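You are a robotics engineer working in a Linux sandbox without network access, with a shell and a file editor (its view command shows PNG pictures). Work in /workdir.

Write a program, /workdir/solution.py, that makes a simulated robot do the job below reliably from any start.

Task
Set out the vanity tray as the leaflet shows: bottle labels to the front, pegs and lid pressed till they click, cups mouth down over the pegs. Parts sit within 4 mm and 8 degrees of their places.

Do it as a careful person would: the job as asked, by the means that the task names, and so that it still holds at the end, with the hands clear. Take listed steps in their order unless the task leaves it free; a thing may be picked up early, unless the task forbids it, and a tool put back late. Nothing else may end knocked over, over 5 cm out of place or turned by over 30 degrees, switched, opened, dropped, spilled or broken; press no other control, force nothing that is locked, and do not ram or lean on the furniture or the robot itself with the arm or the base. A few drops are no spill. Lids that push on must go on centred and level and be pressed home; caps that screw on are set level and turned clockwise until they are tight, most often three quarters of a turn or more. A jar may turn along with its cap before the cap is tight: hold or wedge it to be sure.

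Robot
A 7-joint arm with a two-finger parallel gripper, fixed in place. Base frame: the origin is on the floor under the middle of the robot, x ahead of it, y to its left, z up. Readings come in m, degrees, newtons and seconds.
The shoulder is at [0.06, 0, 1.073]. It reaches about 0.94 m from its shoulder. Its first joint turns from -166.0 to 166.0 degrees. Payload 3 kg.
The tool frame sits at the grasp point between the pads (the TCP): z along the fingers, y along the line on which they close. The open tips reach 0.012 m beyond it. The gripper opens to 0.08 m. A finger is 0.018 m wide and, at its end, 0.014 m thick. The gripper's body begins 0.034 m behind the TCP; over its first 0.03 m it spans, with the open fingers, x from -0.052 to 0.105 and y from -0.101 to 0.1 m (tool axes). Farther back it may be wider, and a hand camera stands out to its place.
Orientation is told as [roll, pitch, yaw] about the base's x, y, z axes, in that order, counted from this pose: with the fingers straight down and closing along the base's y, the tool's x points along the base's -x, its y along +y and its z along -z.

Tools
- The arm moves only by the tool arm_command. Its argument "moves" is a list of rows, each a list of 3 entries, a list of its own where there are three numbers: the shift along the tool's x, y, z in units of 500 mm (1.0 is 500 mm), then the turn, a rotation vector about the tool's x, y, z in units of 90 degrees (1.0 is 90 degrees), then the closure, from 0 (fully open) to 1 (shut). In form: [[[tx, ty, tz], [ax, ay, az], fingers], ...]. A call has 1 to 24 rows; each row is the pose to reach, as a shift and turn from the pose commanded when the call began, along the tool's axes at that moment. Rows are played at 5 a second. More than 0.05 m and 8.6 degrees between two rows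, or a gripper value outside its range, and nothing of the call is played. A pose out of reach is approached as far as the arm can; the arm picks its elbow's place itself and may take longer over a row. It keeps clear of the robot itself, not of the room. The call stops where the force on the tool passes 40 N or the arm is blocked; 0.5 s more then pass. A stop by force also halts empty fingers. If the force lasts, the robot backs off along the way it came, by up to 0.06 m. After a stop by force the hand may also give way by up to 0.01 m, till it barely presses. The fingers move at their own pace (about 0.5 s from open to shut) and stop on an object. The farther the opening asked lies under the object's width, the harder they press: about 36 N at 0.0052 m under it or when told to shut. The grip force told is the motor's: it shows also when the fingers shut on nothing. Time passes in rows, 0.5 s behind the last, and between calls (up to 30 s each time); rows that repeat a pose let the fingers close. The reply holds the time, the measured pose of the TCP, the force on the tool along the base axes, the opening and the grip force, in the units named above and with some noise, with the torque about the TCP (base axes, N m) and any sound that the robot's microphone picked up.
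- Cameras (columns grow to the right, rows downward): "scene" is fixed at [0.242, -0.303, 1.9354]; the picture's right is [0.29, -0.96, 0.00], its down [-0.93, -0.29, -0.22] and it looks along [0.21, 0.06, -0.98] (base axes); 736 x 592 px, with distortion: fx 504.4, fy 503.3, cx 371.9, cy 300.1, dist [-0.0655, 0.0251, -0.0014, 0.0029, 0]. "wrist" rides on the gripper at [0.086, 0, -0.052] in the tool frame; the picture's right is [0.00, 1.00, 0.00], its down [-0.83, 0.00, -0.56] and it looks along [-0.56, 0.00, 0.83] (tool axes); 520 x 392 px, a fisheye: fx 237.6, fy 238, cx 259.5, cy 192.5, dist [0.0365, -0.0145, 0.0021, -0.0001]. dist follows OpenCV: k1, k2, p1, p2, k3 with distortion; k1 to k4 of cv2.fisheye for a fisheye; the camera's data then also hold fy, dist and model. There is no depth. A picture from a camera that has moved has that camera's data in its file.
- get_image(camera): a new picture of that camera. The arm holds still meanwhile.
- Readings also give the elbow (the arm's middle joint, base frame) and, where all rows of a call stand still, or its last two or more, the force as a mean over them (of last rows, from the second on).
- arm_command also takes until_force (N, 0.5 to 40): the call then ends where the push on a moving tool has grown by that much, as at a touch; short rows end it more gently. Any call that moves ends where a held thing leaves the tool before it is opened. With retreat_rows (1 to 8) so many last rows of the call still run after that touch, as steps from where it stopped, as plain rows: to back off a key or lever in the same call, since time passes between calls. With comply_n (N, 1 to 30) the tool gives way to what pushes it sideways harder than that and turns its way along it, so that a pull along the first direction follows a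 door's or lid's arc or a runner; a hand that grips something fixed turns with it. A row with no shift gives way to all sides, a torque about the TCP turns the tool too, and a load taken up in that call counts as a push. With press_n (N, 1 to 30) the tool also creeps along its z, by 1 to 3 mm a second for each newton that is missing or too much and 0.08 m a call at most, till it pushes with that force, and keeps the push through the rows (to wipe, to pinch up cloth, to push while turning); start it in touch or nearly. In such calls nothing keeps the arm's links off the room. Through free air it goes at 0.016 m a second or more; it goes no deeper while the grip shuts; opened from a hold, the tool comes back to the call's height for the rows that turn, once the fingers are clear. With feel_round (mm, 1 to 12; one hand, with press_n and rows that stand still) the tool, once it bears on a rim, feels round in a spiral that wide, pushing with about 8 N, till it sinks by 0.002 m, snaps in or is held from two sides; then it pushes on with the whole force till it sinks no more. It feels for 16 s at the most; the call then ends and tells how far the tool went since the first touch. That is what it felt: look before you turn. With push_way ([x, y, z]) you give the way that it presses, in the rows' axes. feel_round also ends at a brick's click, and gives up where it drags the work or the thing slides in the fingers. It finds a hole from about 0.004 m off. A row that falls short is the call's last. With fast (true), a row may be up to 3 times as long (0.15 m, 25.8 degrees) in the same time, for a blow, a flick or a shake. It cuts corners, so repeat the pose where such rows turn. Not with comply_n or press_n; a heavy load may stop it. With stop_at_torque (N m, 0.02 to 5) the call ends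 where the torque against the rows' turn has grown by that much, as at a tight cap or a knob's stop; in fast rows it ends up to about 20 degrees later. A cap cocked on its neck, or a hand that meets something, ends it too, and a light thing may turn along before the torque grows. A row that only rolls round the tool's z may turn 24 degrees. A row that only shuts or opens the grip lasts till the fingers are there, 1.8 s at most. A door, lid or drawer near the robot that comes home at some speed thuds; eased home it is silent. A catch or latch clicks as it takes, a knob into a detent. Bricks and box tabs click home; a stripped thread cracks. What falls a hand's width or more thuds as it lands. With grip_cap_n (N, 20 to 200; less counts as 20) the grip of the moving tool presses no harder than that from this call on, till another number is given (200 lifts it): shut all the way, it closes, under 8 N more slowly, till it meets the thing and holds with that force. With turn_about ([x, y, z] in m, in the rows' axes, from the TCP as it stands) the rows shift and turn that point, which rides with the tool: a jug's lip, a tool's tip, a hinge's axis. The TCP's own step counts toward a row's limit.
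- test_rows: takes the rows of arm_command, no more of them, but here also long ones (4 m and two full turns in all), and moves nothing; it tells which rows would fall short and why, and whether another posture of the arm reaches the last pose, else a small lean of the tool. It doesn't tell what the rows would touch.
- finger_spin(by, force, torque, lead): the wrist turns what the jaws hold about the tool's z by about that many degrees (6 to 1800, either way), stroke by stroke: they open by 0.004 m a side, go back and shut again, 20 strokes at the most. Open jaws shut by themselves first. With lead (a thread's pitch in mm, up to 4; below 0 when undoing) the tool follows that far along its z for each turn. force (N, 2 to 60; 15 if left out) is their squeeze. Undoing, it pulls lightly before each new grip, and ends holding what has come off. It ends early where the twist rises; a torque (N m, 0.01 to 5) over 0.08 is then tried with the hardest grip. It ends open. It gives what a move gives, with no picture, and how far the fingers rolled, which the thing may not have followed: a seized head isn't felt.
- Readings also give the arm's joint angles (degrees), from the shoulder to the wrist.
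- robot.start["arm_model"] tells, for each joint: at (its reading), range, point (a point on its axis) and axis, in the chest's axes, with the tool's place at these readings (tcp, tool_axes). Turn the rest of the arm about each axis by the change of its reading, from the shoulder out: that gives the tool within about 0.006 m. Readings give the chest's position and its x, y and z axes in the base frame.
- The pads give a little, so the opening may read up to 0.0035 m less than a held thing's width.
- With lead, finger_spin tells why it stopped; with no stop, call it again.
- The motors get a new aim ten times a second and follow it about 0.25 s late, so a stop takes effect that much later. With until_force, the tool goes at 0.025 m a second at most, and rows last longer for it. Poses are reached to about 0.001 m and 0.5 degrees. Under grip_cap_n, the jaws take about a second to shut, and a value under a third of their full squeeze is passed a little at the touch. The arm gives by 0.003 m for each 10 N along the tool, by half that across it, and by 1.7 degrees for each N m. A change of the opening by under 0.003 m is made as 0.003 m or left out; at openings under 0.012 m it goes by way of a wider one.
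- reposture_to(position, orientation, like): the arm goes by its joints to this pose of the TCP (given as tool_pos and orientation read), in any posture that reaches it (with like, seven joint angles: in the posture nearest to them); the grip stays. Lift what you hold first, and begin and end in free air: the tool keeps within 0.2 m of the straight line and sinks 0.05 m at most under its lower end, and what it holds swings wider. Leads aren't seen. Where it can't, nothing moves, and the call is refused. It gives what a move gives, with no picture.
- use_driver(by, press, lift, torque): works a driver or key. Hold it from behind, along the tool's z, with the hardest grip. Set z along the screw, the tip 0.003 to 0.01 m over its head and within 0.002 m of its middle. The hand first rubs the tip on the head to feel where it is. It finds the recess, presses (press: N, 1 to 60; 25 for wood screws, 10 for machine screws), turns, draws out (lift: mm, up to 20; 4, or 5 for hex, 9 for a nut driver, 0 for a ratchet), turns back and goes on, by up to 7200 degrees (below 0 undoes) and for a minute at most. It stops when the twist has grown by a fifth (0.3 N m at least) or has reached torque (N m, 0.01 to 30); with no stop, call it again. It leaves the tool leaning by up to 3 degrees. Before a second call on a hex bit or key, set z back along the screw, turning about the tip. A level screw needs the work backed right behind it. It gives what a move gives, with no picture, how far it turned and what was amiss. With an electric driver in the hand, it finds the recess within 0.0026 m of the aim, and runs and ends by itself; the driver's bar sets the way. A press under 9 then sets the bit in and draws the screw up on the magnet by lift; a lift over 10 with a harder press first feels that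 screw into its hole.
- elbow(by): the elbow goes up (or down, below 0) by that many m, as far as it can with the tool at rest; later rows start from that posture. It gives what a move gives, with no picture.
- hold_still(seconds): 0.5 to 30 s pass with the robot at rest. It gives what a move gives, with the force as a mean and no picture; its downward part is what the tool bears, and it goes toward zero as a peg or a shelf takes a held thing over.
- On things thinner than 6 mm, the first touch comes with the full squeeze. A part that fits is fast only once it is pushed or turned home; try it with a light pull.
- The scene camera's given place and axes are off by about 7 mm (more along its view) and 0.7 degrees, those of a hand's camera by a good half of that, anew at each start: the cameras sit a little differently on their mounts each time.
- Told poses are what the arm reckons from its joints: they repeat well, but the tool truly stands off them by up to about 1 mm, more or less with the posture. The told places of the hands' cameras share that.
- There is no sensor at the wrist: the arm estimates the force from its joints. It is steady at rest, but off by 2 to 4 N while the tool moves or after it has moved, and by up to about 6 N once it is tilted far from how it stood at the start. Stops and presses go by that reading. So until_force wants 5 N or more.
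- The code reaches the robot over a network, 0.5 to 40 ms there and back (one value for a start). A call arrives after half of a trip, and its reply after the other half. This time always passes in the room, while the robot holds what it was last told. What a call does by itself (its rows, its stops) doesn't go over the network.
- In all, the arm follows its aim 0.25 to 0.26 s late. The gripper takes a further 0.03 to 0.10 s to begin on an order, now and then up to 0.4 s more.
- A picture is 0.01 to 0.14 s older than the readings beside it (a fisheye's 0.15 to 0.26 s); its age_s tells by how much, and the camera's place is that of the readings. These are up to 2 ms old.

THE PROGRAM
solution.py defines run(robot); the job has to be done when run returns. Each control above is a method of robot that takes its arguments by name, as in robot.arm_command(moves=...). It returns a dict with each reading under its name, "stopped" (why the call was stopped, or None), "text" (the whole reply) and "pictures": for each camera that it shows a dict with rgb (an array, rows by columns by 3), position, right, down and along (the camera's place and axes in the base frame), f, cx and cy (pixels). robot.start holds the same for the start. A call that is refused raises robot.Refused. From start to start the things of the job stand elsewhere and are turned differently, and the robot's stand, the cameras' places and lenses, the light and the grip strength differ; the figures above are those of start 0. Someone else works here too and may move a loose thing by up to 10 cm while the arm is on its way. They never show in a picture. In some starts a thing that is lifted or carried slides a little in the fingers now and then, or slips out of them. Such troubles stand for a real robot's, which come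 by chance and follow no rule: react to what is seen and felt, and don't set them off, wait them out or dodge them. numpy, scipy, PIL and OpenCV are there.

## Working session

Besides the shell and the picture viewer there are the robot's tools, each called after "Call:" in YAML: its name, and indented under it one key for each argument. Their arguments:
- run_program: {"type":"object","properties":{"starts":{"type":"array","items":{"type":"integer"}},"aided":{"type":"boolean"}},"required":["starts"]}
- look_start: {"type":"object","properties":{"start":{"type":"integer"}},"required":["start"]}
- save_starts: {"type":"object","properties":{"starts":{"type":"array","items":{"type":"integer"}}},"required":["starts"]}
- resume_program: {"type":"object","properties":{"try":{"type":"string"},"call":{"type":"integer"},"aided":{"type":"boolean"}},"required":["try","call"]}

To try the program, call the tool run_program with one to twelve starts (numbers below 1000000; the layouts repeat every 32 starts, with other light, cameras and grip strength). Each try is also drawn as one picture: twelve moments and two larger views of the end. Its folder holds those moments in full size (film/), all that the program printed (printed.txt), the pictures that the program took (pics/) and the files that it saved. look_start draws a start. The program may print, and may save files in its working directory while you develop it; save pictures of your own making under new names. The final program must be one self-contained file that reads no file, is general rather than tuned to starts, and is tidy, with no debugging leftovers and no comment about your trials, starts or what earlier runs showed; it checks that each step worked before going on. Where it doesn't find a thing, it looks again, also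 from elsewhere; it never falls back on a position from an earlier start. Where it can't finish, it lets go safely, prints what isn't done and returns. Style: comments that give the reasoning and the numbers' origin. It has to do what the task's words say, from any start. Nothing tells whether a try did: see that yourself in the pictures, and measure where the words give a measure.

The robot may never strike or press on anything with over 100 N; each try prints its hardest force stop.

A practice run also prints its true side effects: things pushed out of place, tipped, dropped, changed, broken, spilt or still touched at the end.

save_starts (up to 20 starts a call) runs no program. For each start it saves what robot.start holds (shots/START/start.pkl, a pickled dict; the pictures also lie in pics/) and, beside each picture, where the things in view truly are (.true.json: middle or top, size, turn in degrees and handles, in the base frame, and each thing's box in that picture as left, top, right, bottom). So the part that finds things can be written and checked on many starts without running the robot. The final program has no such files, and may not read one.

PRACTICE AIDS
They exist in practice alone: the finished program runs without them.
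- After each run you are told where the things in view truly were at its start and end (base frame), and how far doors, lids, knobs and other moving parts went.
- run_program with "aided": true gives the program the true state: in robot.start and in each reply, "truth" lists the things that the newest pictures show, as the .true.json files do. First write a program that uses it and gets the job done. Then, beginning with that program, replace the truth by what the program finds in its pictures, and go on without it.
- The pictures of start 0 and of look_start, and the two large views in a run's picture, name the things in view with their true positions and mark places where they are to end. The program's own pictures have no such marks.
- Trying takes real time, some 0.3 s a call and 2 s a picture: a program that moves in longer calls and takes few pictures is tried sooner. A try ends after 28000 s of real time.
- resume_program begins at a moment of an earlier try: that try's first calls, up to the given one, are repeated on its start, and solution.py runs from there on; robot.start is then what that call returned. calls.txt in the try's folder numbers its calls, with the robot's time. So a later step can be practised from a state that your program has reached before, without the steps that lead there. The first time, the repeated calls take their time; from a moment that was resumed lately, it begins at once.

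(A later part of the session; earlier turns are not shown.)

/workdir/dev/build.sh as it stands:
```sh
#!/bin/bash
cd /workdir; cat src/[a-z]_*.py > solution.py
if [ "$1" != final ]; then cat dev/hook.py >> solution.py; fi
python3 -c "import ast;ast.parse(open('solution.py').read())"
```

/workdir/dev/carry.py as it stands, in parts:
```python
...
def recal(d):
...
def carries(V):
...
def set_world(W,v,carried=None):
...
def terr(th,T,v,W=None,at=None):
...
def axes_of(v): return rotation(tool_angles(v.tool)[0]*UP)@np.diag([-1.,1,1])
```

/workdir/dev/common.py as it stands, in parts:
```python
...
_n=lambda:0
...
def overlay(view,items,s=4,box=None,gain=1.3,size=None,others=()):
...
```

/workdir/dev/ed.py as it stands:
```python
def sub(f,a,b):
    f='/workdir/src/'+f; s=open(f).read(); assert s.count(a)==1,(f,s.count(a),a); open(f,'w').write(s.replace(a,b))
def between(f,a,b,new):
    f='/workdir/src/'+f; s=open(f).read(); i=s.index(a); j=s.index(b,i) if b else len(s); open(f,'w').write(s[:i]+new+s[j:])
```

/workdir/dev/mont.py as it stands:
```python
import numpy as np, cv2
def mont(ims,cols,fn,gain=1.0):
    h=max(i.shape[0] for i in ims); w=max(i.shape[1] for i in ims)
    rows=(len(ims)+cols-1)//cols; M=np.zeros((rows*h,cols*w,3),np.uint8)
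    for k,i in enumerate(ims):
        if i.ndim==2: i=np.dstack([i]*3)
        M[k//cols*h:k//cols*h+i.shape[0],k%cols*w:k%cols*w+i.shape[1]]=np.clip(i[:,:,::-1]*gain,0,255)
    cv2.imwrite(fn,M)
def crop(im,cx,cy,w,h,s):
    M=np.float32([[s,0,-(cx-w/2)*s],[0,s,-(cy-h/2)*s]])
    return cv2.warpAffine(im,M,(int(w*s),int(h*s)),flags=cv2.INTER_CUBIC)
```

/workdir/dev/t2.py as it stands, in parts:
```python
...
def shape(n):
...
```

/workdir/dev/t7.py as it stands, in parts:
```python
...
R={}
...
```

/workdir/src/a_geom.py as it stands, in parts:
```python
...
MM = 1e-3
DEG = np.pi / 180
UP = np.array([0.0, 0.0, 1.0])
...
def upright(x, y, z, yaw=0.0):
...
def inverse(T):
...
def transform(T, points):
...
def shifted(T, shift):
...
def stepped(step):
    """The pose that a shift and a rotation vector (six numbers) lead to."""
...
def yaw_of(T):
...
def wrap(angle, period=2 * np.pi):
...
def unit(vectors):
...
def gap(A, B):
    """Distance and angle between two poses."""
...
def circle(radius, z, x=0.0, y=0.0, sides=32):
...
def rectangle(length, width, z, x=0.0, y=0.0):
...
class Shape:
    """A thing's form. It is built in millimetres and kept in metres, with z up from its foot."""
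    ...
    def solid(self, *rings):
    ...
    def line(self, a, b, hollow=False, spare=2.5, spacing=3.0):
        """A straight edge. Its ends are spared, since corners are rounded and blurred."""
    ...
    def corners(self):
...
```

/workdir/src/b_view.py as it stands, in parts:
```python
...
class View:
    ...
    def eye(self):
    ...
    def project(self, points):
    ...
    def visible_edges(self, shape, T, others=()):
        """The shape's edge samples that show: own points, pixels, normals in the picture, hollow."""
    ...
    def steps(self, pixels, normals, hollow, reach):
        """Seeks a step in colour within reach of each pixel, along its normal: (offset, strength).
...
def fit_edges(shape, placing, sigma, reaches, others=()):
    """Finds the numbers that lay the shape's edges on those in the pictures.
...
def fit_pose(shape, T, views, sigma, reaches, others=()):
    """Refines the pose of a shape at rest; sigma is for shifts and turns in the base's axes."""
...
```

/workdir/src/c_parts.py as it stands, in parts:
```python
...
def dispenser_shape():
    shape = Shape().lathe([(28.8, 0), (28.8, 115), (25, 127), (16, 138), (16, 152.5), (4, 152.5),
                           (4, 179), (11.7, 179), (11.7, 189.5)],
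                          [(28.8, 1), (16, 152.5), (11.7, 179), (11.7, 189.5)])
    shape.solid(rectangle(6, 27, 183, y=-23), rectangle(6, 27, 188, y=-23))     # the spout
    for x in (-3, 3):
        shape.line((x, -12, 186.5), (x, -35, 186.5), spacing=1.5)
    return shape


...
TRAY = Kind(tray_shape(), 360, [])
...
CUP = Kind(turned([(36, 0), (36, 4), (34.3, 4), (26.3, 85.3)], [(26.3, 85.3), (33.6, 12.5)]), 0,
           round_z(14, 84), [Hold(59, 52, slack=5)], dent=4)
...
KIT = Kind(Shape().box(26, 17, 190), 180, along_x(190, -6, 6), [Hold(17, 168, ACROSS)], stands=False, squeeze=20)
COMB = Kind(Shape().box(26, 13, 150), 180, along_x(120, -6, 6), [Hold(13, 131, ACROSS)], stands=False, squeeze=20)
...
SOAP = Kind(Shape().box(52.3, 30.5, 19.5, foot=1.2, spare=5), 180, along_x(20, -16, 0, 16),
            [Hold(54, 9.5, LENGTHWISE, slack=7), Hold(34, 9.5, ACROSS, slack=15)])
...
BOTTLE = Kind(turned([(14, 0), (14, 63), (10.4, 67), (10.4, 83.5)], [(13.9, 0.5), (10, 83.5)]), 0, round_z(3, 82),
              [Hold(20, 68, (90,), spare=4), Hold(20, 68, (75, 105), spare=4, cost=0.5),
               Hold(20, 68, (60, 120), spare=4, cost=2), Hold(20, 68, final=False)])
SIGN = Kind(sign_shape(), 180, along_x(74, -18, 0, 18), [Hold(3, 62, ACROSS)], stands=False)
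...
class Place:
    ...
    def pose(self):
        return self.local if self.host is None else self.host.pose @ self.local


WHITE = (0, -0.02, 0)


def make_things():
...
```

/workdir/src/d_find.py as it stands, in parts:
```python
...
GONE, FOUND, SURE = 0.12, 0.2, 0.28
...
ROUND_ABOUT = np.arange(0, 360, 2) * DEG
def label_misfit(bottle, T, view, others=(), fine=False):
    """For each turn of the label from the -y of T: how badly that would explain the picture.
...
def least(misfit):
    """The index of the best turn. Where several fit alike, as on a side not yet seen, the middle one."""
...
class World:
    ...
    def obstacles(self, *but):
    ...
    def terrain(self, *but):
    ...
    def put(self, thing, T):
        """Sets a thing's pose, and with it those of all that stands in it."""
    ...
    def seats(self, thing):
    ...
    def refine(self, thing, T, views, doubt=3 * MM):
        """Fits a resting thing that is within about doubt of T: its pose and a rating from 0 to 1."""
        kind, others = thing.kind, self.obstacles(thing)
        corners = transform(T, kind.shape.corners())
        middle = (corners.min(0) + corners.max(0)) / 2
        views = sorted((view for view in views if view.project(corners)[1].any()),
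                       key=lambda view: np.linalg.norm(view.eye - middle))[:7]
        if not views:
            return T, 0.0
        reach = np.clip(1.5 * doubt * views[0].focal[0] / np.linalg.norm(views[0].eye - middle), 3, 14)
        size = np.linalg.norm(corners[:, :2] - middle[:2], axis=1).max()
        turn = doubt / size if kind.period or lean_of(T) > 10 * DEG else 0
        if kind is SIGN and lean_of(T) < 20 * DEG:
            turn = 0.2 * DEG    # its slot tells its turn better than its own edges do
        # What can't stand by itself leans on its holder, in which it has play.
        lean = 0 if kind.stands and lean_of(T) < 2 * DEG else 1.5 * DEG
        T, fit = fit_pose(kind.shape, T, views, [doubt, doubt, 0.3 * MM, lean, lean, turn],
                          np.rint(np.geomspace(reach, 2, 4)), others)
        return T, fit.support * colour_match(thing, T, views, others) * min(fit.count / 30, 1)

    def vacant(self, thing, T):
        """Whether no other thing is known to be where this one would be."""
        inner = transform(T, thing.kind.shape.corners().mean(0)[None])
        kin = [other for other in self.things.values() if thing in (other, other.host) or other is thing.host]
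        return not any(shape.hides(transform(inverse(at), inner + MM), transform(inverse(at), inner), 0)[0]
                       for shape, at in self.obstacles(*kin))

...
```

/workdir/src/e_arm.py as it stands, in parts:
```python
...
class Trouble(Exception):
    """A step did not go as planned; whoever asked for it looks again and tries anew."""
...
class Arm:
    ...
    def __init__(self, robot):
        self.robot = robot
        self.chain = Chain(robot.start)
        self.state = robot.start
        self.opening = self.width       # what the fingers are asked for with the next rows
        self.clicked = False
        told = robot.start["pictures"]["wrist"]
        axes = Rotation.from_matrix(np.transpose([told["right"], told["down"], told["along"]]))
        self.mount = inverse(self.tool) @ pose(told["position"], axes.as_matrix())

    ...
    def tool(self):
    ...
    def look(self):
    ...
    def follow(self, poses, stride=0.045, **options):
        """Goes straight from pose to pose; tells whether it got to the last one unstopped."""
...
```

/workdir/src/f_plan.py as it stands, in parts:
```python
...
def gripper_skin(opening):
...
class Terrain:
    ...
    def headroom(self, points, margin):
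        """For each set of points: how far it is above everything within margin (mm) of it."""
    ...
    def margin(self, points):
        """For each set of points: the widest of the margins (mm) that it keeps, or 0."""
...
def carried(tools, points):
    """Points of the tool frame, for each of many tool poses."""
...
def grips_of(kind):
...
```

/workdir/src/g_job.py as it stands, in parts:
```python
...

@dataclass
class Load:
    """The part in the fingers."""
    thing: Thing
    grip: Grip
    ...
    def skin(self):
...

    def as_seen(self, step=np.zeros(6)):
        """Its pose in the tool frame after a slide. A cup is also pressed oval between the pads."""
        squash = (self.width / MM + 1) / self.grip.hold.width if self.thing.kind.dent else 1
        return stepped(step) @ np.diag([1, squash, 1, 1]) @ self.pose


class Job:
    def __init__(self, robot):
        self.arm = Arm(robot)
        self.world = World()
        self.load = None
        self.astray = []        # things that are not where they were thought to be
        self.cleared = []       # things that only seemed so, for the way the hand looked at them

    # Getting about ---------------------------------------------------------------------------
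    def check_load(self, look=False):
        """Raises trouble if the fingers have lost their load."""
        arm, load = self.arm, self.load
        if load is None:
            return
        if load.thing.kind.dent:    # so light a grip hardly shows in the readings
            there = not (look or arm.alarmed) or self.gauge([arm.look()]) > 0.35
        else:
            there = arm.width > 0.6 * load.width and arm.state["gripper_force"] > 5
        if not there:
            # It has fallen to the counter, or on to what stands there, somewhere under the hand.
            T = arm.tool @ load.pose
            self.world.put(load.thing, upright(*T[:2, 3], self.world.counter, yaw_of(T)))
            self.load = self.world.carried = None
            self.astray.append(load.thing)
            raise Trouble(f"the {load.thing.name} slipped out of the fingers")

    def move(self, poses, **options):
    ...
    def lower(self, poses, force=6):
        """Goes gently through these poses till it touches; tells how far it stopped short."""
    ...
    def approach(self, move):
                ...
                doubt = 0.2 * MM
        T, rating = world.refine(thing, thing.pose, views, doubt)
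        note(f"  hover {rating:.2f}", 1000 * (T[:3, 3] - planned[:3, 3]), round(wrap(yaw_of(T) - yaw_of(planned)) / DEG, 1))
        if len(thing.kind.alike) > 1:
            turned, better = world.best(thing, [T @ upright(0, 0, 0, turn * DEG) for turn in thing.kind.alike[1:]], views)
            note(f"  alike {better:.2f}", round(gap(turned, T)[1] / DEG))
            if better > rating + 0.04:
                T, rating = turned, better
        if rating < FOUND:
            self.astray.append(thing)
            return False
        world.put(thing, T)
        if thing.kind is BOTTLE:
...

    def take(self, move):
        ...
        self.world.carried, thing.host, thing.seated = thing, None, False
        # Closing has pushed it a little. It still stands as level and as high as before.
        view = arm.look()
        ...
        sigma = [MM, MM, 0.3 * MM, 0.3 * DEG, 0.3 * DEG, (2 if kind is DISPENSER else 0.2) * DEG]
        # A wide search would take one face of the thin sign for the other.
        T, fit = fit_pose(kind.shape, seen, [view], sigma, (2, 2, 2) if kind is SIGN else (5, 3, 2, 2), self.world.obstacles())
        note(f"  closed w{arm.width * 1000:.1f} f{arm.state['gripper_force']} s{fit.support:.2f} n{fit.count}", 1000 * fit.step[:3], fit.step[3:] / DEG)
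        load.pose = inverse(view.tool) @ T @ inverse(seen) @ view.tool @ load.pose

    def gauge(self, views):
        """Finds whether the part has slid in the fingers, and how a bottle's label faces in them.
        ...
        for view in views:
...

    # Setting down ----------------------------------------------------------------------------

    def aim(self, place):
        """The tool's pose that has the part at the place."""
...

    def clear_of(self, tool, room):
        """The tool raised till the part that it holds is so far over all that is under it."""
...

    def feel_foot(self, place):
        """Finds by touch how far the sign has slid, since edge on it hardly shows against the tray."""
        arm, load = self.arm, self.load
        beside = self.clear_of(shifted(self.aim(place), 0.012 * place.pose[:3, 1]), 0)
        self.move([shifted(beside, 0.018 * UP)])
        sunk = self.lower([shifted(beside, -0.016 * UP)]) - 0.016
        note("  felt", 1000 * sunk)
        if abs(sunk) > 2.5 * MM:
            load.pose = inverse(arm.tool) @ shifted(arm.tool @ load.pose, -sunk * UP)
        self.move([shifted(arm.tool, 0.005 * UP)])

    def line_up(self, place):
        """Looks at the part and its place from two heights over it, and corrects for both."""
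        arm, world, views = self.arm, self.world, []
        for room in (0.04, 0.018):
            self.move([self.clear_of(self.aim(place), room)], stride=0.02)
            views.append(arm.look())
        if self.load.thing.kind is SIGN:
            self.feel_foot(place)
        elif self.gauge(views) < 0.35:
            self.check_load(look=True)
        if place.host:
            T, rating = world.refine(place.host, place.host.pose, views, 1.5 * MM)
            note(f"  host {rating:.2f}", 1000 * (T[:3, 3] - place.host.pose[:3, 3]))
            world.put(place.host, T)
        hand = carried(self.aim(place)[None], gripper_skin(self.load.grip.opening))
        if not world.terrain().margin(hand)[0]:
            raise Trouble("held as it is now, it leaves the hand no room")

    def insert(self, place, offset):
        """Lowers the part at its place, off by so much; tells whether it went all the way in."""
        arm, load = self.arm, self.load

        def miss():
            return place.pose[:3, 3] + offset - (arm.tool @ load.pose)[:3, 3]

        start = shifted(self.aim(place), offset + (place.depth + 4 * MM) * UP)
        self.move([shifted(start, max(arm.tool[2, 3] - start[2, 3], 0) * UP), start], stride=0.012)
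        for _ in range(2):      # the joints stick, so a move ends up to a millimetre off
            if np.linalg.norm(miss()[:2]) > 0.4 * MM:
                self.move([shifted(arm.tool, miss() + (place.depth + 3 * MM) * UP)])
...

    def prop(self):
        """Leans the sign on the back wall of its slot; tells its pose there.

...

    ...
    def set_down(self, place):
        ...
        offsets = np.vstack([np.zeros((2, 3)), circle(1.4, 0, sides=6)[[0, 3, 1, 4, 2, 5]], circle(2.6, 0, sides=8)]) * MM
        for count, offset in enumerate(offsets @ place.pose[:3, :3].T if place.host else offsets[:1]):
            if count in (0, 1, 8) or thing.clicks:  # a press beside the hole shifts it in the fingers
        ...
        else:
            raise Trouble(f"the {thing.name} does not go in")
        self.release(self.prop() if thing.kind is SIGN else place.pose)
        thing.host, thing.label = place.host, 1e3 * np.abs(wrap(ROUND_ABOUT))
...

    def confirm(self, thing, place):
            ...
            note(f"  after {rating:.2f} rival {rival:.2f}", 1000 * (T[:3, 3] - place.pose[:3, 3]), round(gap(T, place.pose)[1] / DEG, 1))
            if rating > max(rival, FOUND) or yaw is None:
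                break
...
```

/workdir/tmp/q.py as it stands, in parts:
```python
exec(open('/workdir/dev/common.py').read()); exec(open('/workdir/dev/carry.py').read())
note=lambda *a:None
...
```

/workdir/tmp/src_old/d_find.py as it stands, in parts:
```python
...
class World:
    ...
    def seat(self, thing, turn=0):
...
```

View /workdir/tmp/o.png

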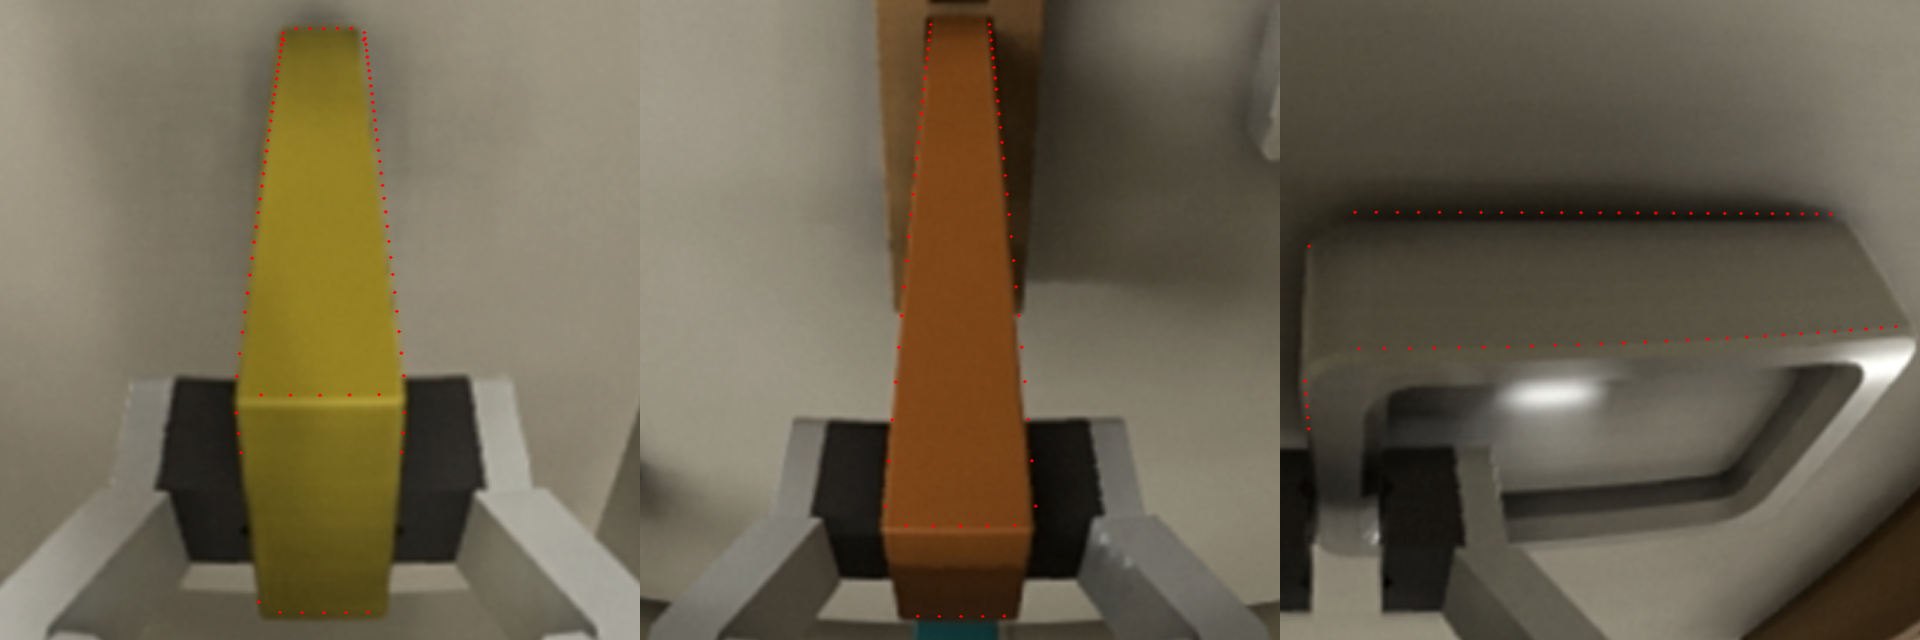

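```bash
cd /workdir; cat > dev/t21.py <<'E'
exec(open('/workdir/dev/common.py').read()); exec(open('/workdir/dev/carry.py').read())
np.set_printoptions(precision=1,suppress=True,linewidth=220)
note=lambda *a:None
import collections; R=collections.defaultdict(list)
SW=float(os.environ.get('SW',0.5)); SZ=float(os.environ.get('SZ',0.6))
def seen_at(load,st): return stepped(st)@np.diag([1,1+st[6],1,1])@load.as_seen()
def fit_held(load,views,sig,reaches,W):
    b=np.ptp(transform(load.pose,load.thing.kind.shape.corners())[:,1])
    f=fit_edges(load.thing.kind.shape,lambda st:[(v,v.camera,v.tool@seen_at(load,st)) for v in views],[*(np.array(sig)*np.repeat([MM,DEG],3)),(4*SW if load.thing.kind.dent else SW)*MM/b],reaches,W.obstacles())
    load.pose=stepped(f.step)@load.pose; return f
for d in sys.argv[1:]:
    L,V,W=recal(d); seen=set()
    for c in carries(V):
        th=W.things[c['name']]; kind=th.kind; cl=c['closed']; g=c['gauge']
        if kind is SIGN or th.name in seen: continue
        set_world(W,cl); host=W.things[th.seat[0]]
        if np.linalg.norm(transform(g[1].tool@g[1].meta['held'],np.zeros(3))[:2]-W.seats(th)[0].pose[:2,3])>0.008: continue
        seen.add(th.name)
        T,_=W.refine(th,th.pose,c['hover']); grip=min(grips_of(kind),key=lambda gr:np.abs(gr.tool@cl.meta['held']-np.eye(4)).sum())
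        miss=inverse(cl.tool)@T@grip.tool
        load=Load(th,grip,stepped([miss[0,3],0,miss[2,3],0,miss[0,2],0])@inverse(grip.tool),cl.meta['width'],None,None); W.carried=th
        poses=[load.pose]
        f0=fit_held(load,[cl],[1,.7,SZ,.3,.3,.2],(4,3,2,2),W); poses.append(load.pose)
        set_world(W,g[0],th.name)
        f=fit_held(load,g,[.7,.3,SZ,.3,.4,.3],(3,2,2),W); poses.append(load.pose)
        for v in g: v.own.append((kind.shape,v.tool@load.pose))
        Ht,ft=fit_pose(TRAY.shape,W.tray.pose,g,[2*MM,2*MM,SZ*MM,0,0,.3*DEG],(5,3,2,2),W.obstacles(W.tray)); W.put(W.tray,Ht); H=Ht; r=ft.support
        if host is not W.tray:
            s=min(W.seats(host),key=lambda s:gap(s.pose,host.pose)[1]).pose
            H,fh=fit_pose(host.kind.shape,s,g,[.7*MM,.7*MM,.3*MM,0,0,.6*DEG],(3,2,2),W.obstacles(host)); r=fh.support
        ax=axes_of(g[1]); at=np.array(th.seat[1:])*MM
        eh=terr(host,H,g[1],W,at)
        es=[(terr(th,g[1].tool@p,g[1],W,np.zeros(3))-eh)@ax for p in poses]
        R[th.name if kind in (KIT,COMB) else kind].append((th.name,[e[0] for e in es],es[2][1],es[2][2],(eh@ax)[0],f.support,r))
for k,rows in R.items():
    if np.isnan([r[2] for r in rows]).all(): continue
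    sel=(lambda a:np.array(a)) if len(rows)<9 else (lambda a:np.array([np.nanmean(a),np.nanstd(a)]))
    print(rows[0][0].ljust(13),'x hover/closed/gauge',*[sel([r[1][i] for r in rows]) for i in range(3)],'y',sel([r[2] for r in rows]),'host',sel([r[4] for r in rows]), 's%.2f h%.2f'%(min(r[5] for r in rows),min(r[6] for r in rows)))
allr=[r for rows in R.values() for r in rows]
print('rms x',np.round(np.sqrt(np.nanmean(np.array([r[1] for r in allr])**2,0)),2).tolist(),'y %.2f'%np.sqrt(np.nanmean(np.array([r[2] for r in allr])**2)))
E
python3 dev/t21.py runs/021_* 2>&1 | grep -v Warn
```

```text
left cup      x hover/closed/gauge [-0.4  1.2  0.4  1.1 -0.5  1.3  2.   0.5] [-1.3  0.1 -0.7  0.1 -1.  -0.7  3.3 -0.3] [-1.3  0.1 -0.4  0.2 -0.9 -0.9  3.7 -0.3] y [ 0.   0.4  0.1 -0.4 -0.1 -0.3 -0.5 -0.2] host [-0.2 -0.7 -0.3 -0.7 -0.6 -0.5 -0.2 -0.6] s0.62 h0.76
caddy         x hover/closed/gauge [ 0.6  0.3 -0.  -0.2] [-0.1  0.3 -0.8 -0.6] [ 0.   0.2 -0.7 -0.5] y [-0.3 -1.4 -1.3  0. ] host [-0.3 -0.4 -0.4 -0. ] s0.67 h0.70
yellow carton x hover/closed/gauge [ 0.1 -0.9 -1.5 -1.1 -0.4 -0.7 -0.4 -0.4] [-0.2 -1.3 -1.4 -2.  -1.2 -1.7 -1.  -0.7] [ 0.3 -0.7 -0.8 -1.1 -0.6 -1.3 -0.3 -0.3] y [-0.   0.   0.7 -0.1  0.1 -0.5 -0.4  0.2] host [-0.9 -0.4 -0.7  0.  -0.5 -0.1 -0.4 -1.1] s0.81 h0.70
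orange kit    x hover/closed/gauge [ 0.3 -0.7 -1.1  0.4] [-0.4 -1.4 -1.5  0.1] [-1.2 -1.   0.   0.5] y [ 0.1 -0.6 -1.2  1.4] host [-0.5 -0.5 -0.4 -0.8] s0.89 h0.44
comb          x hover/closed/gauge [-0.2 -3.3 -0.2 -1.1] [-0.9 -3.3 -0.9 -1.1] [ 1.  -3.4  0.9 -0.9] y [-0.4  0.5  1.  -0.1] host [-0.8  1.7 -1.1  0.3] s0.68 h0.37
teal kit      x hover/closed/gauge [ 1.  -2.8 -2.9 -0.1] [ 0.1 -3.4 -3.4 -0.7] [ 0.4 -2.1 -1.1 -0. ] y [-0.7  1.   1.1  0.2] host [-0.6  0.   0.3 -0.4] s0.91 h0.49
dispenser     x hover/closed/gauge [ 0.2 -1.  -1.5 -0.6] [-0.6 -1.4 -1.4 -1.1] [-0.1 -1.5  0.3 -1.3] y [-1.3  1.5 -1.9  1.2] host [-0.1  0.8  0.3  0.2] s0.56 h0.85
dish          x hover/closed/gauge [0.1 0.3 1.  0.1] [-0.1 -0.7  0.7  0.7] [-0.5  0.1 -0.5  0. ] y [-0.2 -0.8 -0.1 -0. ] host [-0.9 -1.6 -0.4 -1.4] s0.70 h0.87
soap          x hover/closed/gauge [ 2.7  1.7 -2.2  0.1] [ 2.2  1.8 -1.7 -0.6] [ 2.4  1.6 -0.5 -0.1] y [ 1.4 -0.7 -0.4 -0.1] host [-3.3 -0.5  0.3 -0.3] s0.55 h0.14
shampoo       x hover/closed/gauge [-0.5  0.6] [-1.   0.5] [-0.8  0.5] y [0.2 0.4] host [-0.5  0.4] s0.70 h0.69
rms x [1.12, 1.35, 1.09] y 0.69
```

```bash
cd /workdir; cat > tmp/e.py <<'E'
exec(open('dev/ed.py').read())
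between('g_job.py','    def as_seen(self','class Job:','''    def as_seen(self, step):
        """Its pose in the tool frame after a shift and a turn, and wider between the pads by a share."""
        squash = (self.width / MM + 1) / self.grip.hold.width if self.thing.kind.dent else 1
        return stepped(step) @ np.diag([1, squash + step[6], 1, 1]) @ self.pose

    def fit(self, views, others, reaches, sink=0.0, turn=0.0, slack=1.0):
        """Fits it to pictures, starting so far sunk and turned in the fingers: (support, pose)."""
        kind = self.thing.kind
        start = np.array([*(-sink * views[0].tool[2, :3]), 0, turn, 0, 0])
        # The pads give a little. What is held by one end droops, and what came out of a holder may
        # have leant in it. Rounded edges make it look narrower, which must not pass for distance.
        sigma = [0.8 * MM * slack, 0.4 * MM, 0.6 * MM * slack, (1 if self.grip.hold.x else 0.3) * DEG,
                 (0.4 if kind.stands else 0.8) * DEG * slack, 0.3 * DEG,
                 (2 if kind.dent else 0.5) * MM / np.ptp(self.skin()[:, 1])]
        fit = fit_edges(kind.shape, lambda step: [(view, view.camera, view.tool @ self.as_seen(start + step))
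                                                  for view in views], sigma, reaches, others)
        return fit.support, stepped(start + fit.step) @ self.pose

    def fit_slid(self, views, others, turns=(0,)):
        """The best fit among the ways in which it can have slid between the pads."""
        return max((self.fit(views, others, (4, 3, 2, 2), sink * MM, turn * DEG, slack=3)
                    for sink in range(0, 24, 4) for turn in turns), key=lambda fit: fit[0])


''')
sub('g_job.py',"there = not (look or arm.alarmed) or self.gauge([arm.look()]) > 0.35","there = not (look or arm.alarmed) or load.fit_slid([arm.look()], self.world.obstacles())[0] > 0.35")
between('g_job.py',"        # Closing has pushed it a little. It still","    # Setting down",'''        # A wide search would take one face of the thin sign for the other.
        before = load.pose
        support, load.pose = load.fit([arm.look()], self.world.obstacles(), (2, 2, 2) if kind is SIGN else (4, 3, 2, 2))
        note(f"  closed w{arm.width * 1000:.1f} f{arm.state['gripper_force']} s{support:.2f}", 1000 * (load.pose - before)[:3, 3])

''')
between('g_job.py',"    def feel_foot(self","    def prop(self",'''    def feel_foot(self, place):
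        """Finds by touch how far the part has slid, by setting it on the rim beside its place."""
        arm, load = self.arm, self.load
        on_rim = shifted(self.aim(place), place.depth * UP)
        # Off to the side of a pad, the push can't turn it between the pads.
        sides = np.sign([-load.pose[1, 3]]) if load.grip.hold.x else (1, -1)
        tools = np.array([shifted(on_rim, side * off * MM * unit(on_rim[:3, 1] * [1, 1, 0]))
                          for off in (7, 4) for side in sides])
        margins = self.world.terrain().margin(carried(tools, gripper_skin(arm.width)))
        beside = tools[np.minimum(margins, 4).argmax()]
        self.move([shifted(beside, (arm.tool[2, 3] - beside[2, 3]) * UP)])
        sunk = self.lower([shifted(beside, -0.012 * UP)]) - 0.012
        note("  felt", round(1000 * sunk, 1), _n())
        self.move([shifted(arm.tool, 0.008 * UP)])
        if abs(sunk) > 2.5 * MM:
            load.pose = inverse(arm.tool) @ shifted(arm.tool @ load.pose, -sunk * UP)

    def gauge(self, place, views, feel):
        """Finds how the part sits in the fingers now, and how a bottle's label faces in them."""
        load, others = self.load, self.world.obstacles()
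        kind, before = load.thing.kind, load.pose
        support, held = load.fit(views, others, (3, 2, 2))
        rival, slid = load.fit_slid(views, others)
        note(f"  gauge {support:.2f}", 1000 * (held - before)[:3, 3], f"slid {rival:.2f}", 1000 * (slid - before)[:3, 3], _n())
        if rival < 0.35:
            self.check_load(look=True)
        # Rims behind the part can pass for its own edges, so it takes a touch to prove a slide.
        sinks = np.linalg.norm(slid[:3, 3] - held[:3, 3]) > 3 * MM and rival > support + 0.15
        if place.snug(kind) and (feel or sinks):
            self.feel_foot(place)
            support, held = load.fit(views, others, (3, 2, 2))
        if support < 0.45:
            rival, turned = load.fit_slid(views, others, turns=(0, -5, 5, -10, 10))
            note(f"  poor {support:.2f} turned {rival:.2f}", 1000 * (turned - load.pose)[:3, 3], round(gap(turned, load.pose)[1] / DEG))
            held = turned if rival > support + 0.25 else held
        load.pose = held
        if kind is BOTTLE:
            misfit = sum(label_misfit(load.thing, view.tool @ held, view, fine=True) for view in views)
            load.pose = held @ upright(0, 0, 0, ROUND_ABOUT[least(misfit)])
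            note("  label", round(wrap(ROUND_ABOUT[least(misfit)]) / DEG))

    def line_up(self, place, feel):
        """Looks at the part and its place from two heights over it, and corrects for both."""
        arm, world, load, views = self.arm, self.world, self.load, []
        for room in (0.04, 0.02):
            self.move([self.clear_of(self.aim(place), room)], stride=0.02)
            views.append(arm.look())
        if load.thing.kind is not SIGN:
            self.gauge(place, views, feel)
        elif place.host:    # edge on, it hardly shows against the tray
            self.feel_foot(place)
        if place.host:
            for view in views:
                view.own.append((load.thing.kind.shape, view.tool @ load.pose))
            world.realign(place.host, views)
        if world.terrain().headroom(transform(self.aim(place), gripper_skin(load.grip.opening)), 0) < -2 * MM:
            raise Trouble("held as it is now, it leaves the hand no room")

    def insert(self, place, offset):
        """Lowers the part at its place, off by so much; tells how high it stuck, or 0 if it is in."""
        arm, load = self.arm, self.load

        def miss():
            return place.pose[:3, 3] + offset - (arm.tool @ load.pose)[:3, 3]

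        start = shifted(self.aim(place), offset + (place.depth + 4 * MM) * UP)
        self.move([shifted(start, max(arm.tool[2, 3] - start[2, 3], 0) * UP)], stride=0.012)
        if self.lower([start]) < 2 * MM:
            for _ in range(2):      # the joints stick, so a move ends up to a millimetre off
                if np.linalg.norm(miss()[:2]) > 0.4 * MM:
                    self.move([shifted(arm.tool, miss() + (place.depth + 3 * MM) * UP)])
        before = miss()
        arm.clicked = False
        # If the floor does not come, the part has been pushed up in the fingers. But a cup is held
        # too lightly for the floor to be felt.
        if self.lower([shifted(arm.tool, miss() - 3 * MM * UP)]) < 0.6 * MM and not load.thing.kind.dent:
            self.lower([shifted(arm.tool, -0.01 * UP)])
        note("  lowered", 1000 * before[:2], 1000 * miss(), "of", place.depth * 1000, arm.state["ft_force"], _n())
        height = -miss()[2]
        if not (load.thing.clicks and place.host and place.host.name == load.thing.seat[0]):
            return height if height > (3 * MM if place.snug(load.thing.kind) else 0.022) else 0
        if not arm.clicked:
            # The arm gives by some millimetres for each 10 N, so it is sent well past the seat.
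            arm.follow([shifted(arm.tool, -0.024 * UP)], stride=1.1 * MM, until_force=25)
            note("  pressed", arm.clicked, 1000 * miss(), arm.state["ft_force"])
        return 0 if arm.clicked else np.inf

''')
between('g_job.py',"        for count, offset in enumerate(offsets @","        else:\n            raise Trouble(f\"the {thing.name} does not go in",'''        height = 0
        for count, offset in enumerate(offsets @ place.pose[:3, :3].T if place.snug(thing.kind) else offsets[:1]):
            # If it was not the rim that stopped it, it has moved in the fingers.
            if count in (0, 1, 8) or abs(height - place.depth) > 3 * MM:
                self.line_up(place, feel=count > 0)
            height = self.insert(place, offset)
            if not height:
                break
            over_rim = self.aim(place)[2, 3] + place.depth + 4 * MM
            self.move([shifted(arm.tool, max(over_rim - arm.tool[2, 3], 6 * MM) * UP)], stride=0.012)
''')
sub('g_job.py',"if rating > max(rival, FOUND) or yaw is None:","if rating > max(rival + 0.06, FOUND) or yaw is None:")
sub('c_parts.py','''        return self.local if self.host is None else self.host.pose @ self.local
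''','''        return self.local if self.host is None else self.host.pose @ self.local

    def snug(self, kind):
        """Whether a part of this kind has so little play here that it may land on the rim."""
        return self.host is not None and kind not in (CUP, SOAP)
''')
sub('d_find.py',"[doubt, doubt, 0.3 * MM, lean, lean, turn]","[doubt, doubt, 0.5 * MM, lean, lean, turn]")
sub('d_find.py','''    def vacant(self''','''    def realign(self, host, views):
        """Measures anew, from close by, what a part is about to be set into."""
        start, doubt = host.pose, 1.5 * MM
        if host.seated:     # what it holds may hide it, but it has little play in its pocket
            self.realign(host.host, views)
            start, doubt = min((seat.pose for seat in self.seats(host)), key=lambda T: gap(T, host.pose)[1]), 0.7 * MM
        T, rating = self.refine(host, start, views, doubt)
        note(f"  host {rating:.2f}", host.name, 1000 * (T[:3, 3] - start[:3, 3]))
        self.put(host, T)

    def vacant(self''')
E
python3 tmp/e.py; grep -n "alike" src/*.py
cat > tmp/q.py <<'E'
exec(open('/workdir/dev/common.py').read()); exec(open('/workdir/dev/carry.py').read())
note=lambda *a:None
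np.set_printoptions(precision=0,suppress=True,linewidth=250)
def confirmed(shape,T,views,others):
    tot=0
    for view in views:
        _,px,nr,ho=view.visible_edges(shape,T,others); o,s=view.steps(px,nr,ho,2); tot+=(s*(np.abs(o)<1)).sum()
    return tot
ims=[]
for d in sorted(glob.glob('runs/021_*')):
  L,V,W=recal(d)
  for c in carries(V):
    th=W.things[c['name']]; kind=th.kind; cl=c['closed']
    if th.name!='dispenser': continue
    set_world(W,cl); T0,_=W.refine(th,th.pose,c['hover']); t=time.time()
    sc=np.array([confirmed(kind.shape,T0@upright(0,0,0,a*DEG),c['hover'],W.obstacles(th)) for a in range(0,360,6)])
    print(len(c['hover']),sc-np.median(sc),time.time()-t)
    ims.append(overlay(c['hover'][-1],[(kind.shape,T0)],size=480,others=W.obstacles(th),gain=1.6))
cv2.imwrite('tmp/o.png',np.hstack([cv2.resize(i,(480,480)) for i in ims])[:,:,::-1])
E
python3 tmp/q.py
```

```text
src/b_view.py:137:            # Neighbouring samples err alike, so each counts as if it were 1 pixel uncertain.
src/c_parts.py:111:    alike: tuple = (0,)     # the turns (degrees) after which it looks nearly the same from afar
src/c_parts.py:142:              Hold(58, 44, ACROSS, slack=42, cost=2, final=False)], alike=(0, 180))
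src/c_parts.py:150:                 alike=tuple(range(0, 360, 15)))
src/d_find.py:163:    """The index of the best turn. Where several fit alike, as on a side not yet seen, the middle one."""
src/g_job.py:228:        if len(thing.kind.alike) > 1:
src/g_job.py:229:            turned, better = world.best(thing, [T @ upright(0, 0, 0, turn * DEG) for turn in thing.kind.alike[1:]], views)
src/g_job.py:230:            note(f"  alike {better:.2f}", round(gap(turned, T)[1] / DEG))
2 [ 33.  22.   3. -13.  -9.  -8. -12.  -6.  -7.  -1.  -6.  -7.  -3.  -4.   1.  -2.   2.  -2.  -5.  -1.  -2.   4.  -1.  -2.  -1.  -2.   5.   2.   7.   3.   0.   8.   5.   8.   3.  -0.   2.  -1.   7.   2.   1.   6.   6.  -1.   3.   6.   3.  -3.   2.
   0.   2.  -2.   1.  -3.  -9. -17. -12.   1.  -1.   1.] 0.3972513675689697
2 [ 49.   9.  12.   6.   3.  -0.   2.   1.  -0.   5.   2.   3.   1.   4.   4.   1.  -1.  -2.  -0.  -6.  -7.  -2.  -4.  -8. -13.   0. -19.  -5.  -3.   2.   1.  -7.  -1. -10. -10. -12.  -4.  -0.  -4.  -5.  -3.  -5.  -3.  -0.   1.   6.   3.   4.   3.
   3.   2.  -0.   3.  -0.   3.   6.  -0.  17.  14.  12.] 0.39304423332214355
2 [ 35.  -7.  -8. -21. -18. -15. -10.  -3.  -3.  -5.  -3.  -4.  -1.  -2.  -1.  -2.  -3.  -0.  -0.  -0.   1.  -1.   3.   1.   4.   0.   0.  -0.   5.   7.   7.   2.   8.   3.   4.   0.   3.   1.   2.  -2.  -2.   1.   5.   2.   2.   2.   3.   0.  -1.
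  -0.   0.  -2.  -1.   5.   2.  -4.  -8. -11.   2.  21.] 0.4151434898376465
2 [ 35.   4.   8.   8.   6.   4.  -1.   4.  -3.   2.   3.   3.   5.   2.   5.   2.  -0.  -1.  -7.  -4. -11.  -6.  -4.  -8.  -7. -18. -20. -17.   6.   1.  -2.   3. -10.  -0. -16.  -8. -15. -11.  -7.  -7.  -5.  -5.  -6.  -1.  -5.   1.   1.   0.   3.
  -0.   2.   1.   3.   2.  -1.   4.   0.   8.  15.   3.] 0.3891758918762207
```

View /workdir/tmp/o.png

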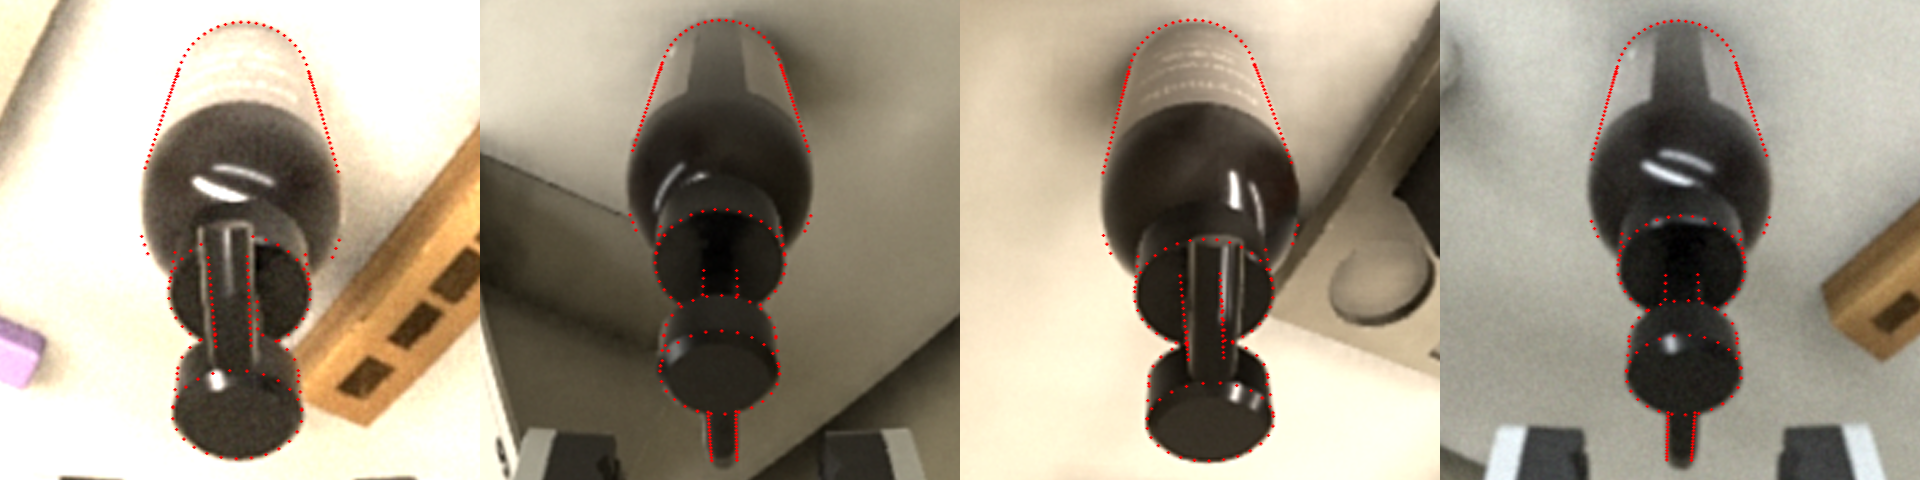

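```bash
cd /workdir; cat > tmp/q.py <<'E'
exec(open('/workdir/dev/common.py').read()); exec(open('/workdir/dev/carry.py').read())
note=lambda *a:None
np.set_printoptions(precision=1,suppress=True,linewidth=250)
ims=[]
def build(w=4,z=184,tip=37):
    s=Shape().solid(circle(11.7,179),circle(11.7,189.5))
    for x in(-w,w): s.line((x,-12,z),(x,-36,z),spacing=1.5)
    return s
for d in sorted(glob.glob('runs/021_*')):
  L,V,W=recal(d)
  for c in carries(V):
    th=W.things[c['name']]; kind=th.kind; cl=c['closed']
    if th.name!='dispenser': continue
    set_world(W,cl); T0,_=W.refine(th,th.pose,c['hover'])
    ty=[t for t in c['hover'][-1].meta['truth'] if 'dispenser' in t['name']][0]['yaw']
    end=[t for m in L['pics'] for t in m['truth'] if 'dispenser' in t['name']][-1]['yaw']
    print('hover yaw err',round(yaw_of(T0)/DEG-ty,1),'end err',round(wrap(end-yaw_of(W.true_tray)/DEG,360),1))
    T0=upright(*T0[:3,3],ty*DEG)
    ims.append(overlay(cl,[(build(),T0)],size=480,gain=2.2,box=(260,200,260,260),s=480/260))
    ims.append(overlay(c['hover'][-1],[(build(),T0)],size=480,gain=2.2,box=(*c['hover'][-1].project(transform(T0,[0,-10*MM,184*MM]))[0],120,120),s=4))
ims=[cv2.resize(i,(480,480)) for i in ims]
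cv2.imwrite('tmp/o.png',np.vstack([np.hstack(ims[::2]),np.hstack(ims[1::2])])[:,:,::-1])
E
python3 tmp/q.py
```

```text
hover yaw err -0.5 end err 1.0
hover yaw err 0.1 end err -0.1
hover yaw err 4.9 end err -2.0
hover yaw err -0.8 end err 3.0
```

View /workdir/tmp/o.png

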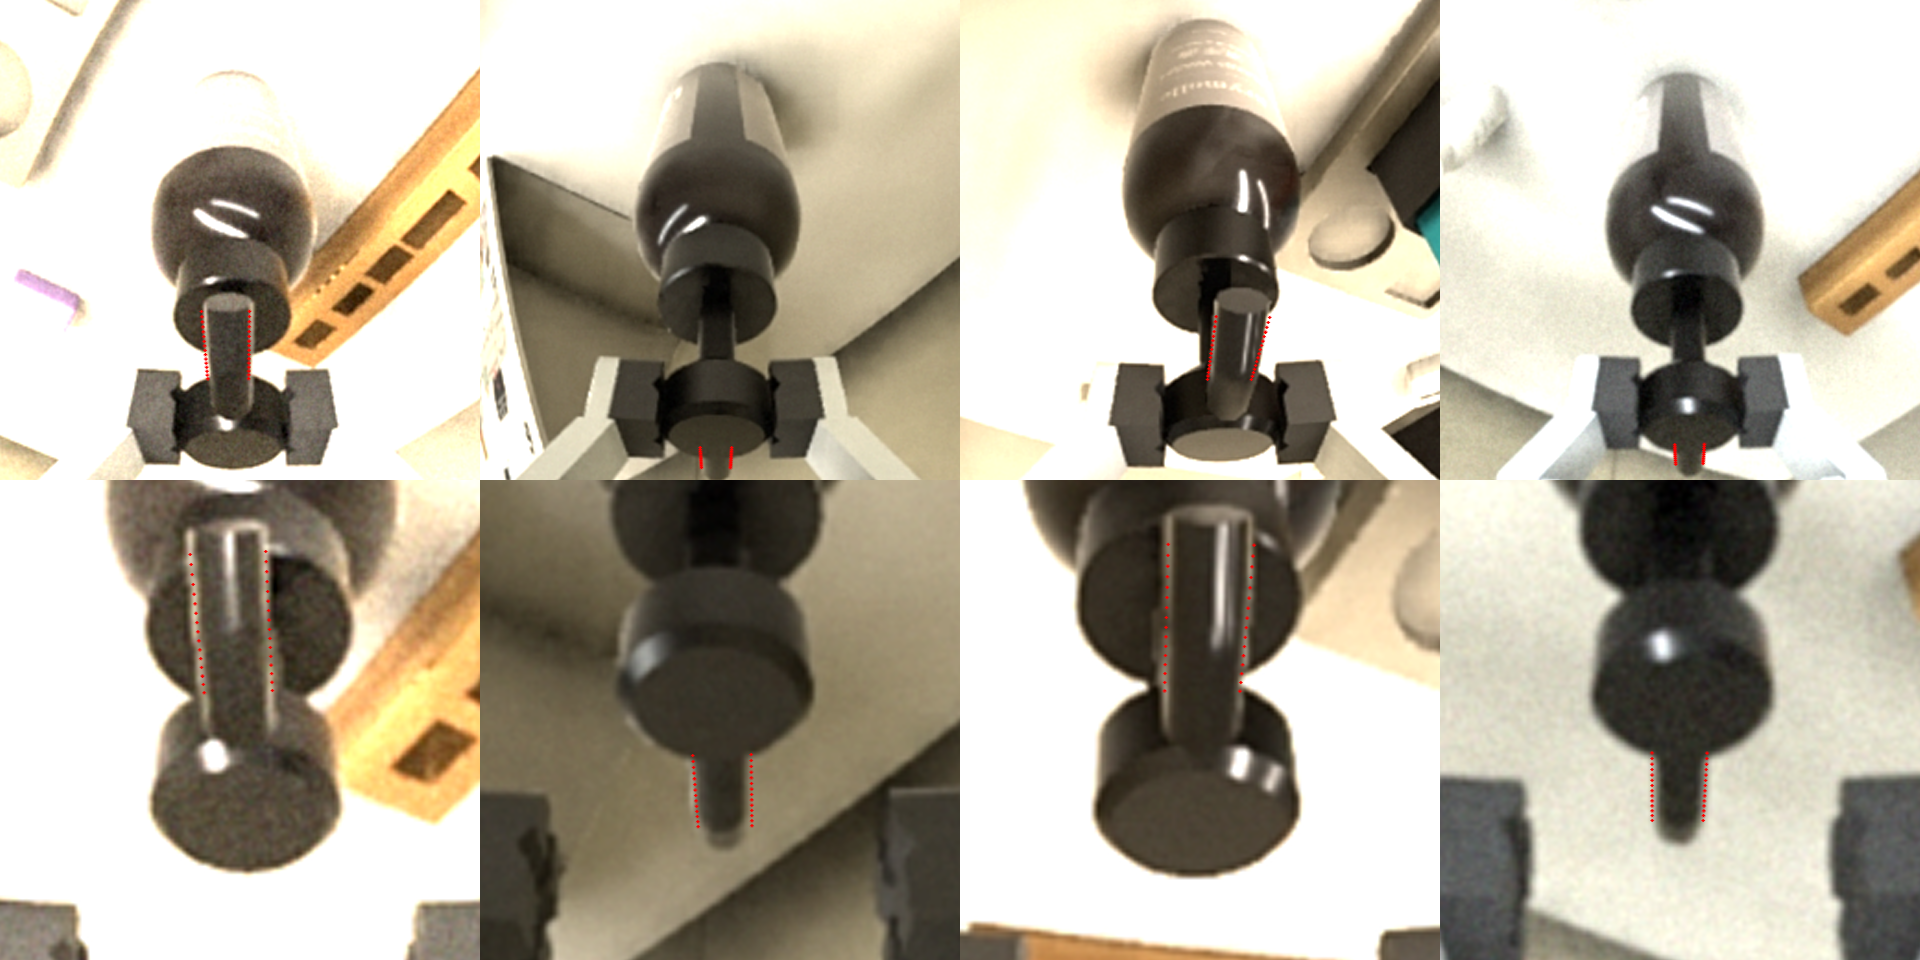

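```bash
cd /workdir; cat > tmp/e.py <<'E'
exec(open('dev/ed.py').read())
sub('c_parts.py','''    shape.solid(rectangle(6, 27, 183, y=-23), rectangle(6, 27, 188, y=-23))     # the spout
    for x in (-3, 3):
        shape.line((x, -12, 186.5), (x, -35, 186.5), spacing=1.5)''','''    shape.solid(rectangle(7.6, 27, 184, y=-23.5), rectangle(1, 27, 187.5, y=-23.5))     # the spout
    for x in (-3.8, 3.8):
        shape.line((x, -11, 184), (x, -37, 184), spacing=1.5)''')
sub('c_parts.py','alike=tuple(range(0, 360, 15))','alike=tuple(range(0, 360, 4))')
sub('b_view.py','''

@dataclass
class Fit:''','''
    def confirms(self, shape, T, others=()):
        """How many of the shape's edge samples lie on edges in the picture."""
        _, pixels, normals, hollow = self.visible_edges(shape, T, others)
        offset, strength = self.steps(pixels, normals, hollow, 2)
        return strength[np.abs(offset) < 1].sum()


@dataclass
class Fit:''')
between('g_job.py',"        if len(thing.kind.alike) > 1:","        if rating < FOUND:",'''        if len(thing.kind.alike) > 1:
            turned = [T @ upright(0, 0, 0, turn * DEG) for turn in thing.kind.alike]
            counts = [sum(view.confirms(thing.kind.shape, each, world.obstacles(thing)) for view in views)
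                      for each in turned]
            note(f"  alike {counts[0]:.0f} {max(counts):.0f} {np.median(counts):.0f}", thing.kind.alike[np.argmax(counts)])
            if max(counts) > counts[0] + 8:
                T, rating = world.refine(thing, turned[np.argmax(counts)], views)
''')
sub('g_job.py','''        self.clicked''','''        self.clicked''') if False else None
E
python3 tmp/e.py; dev/build.sh
```

```text
(no output)
```

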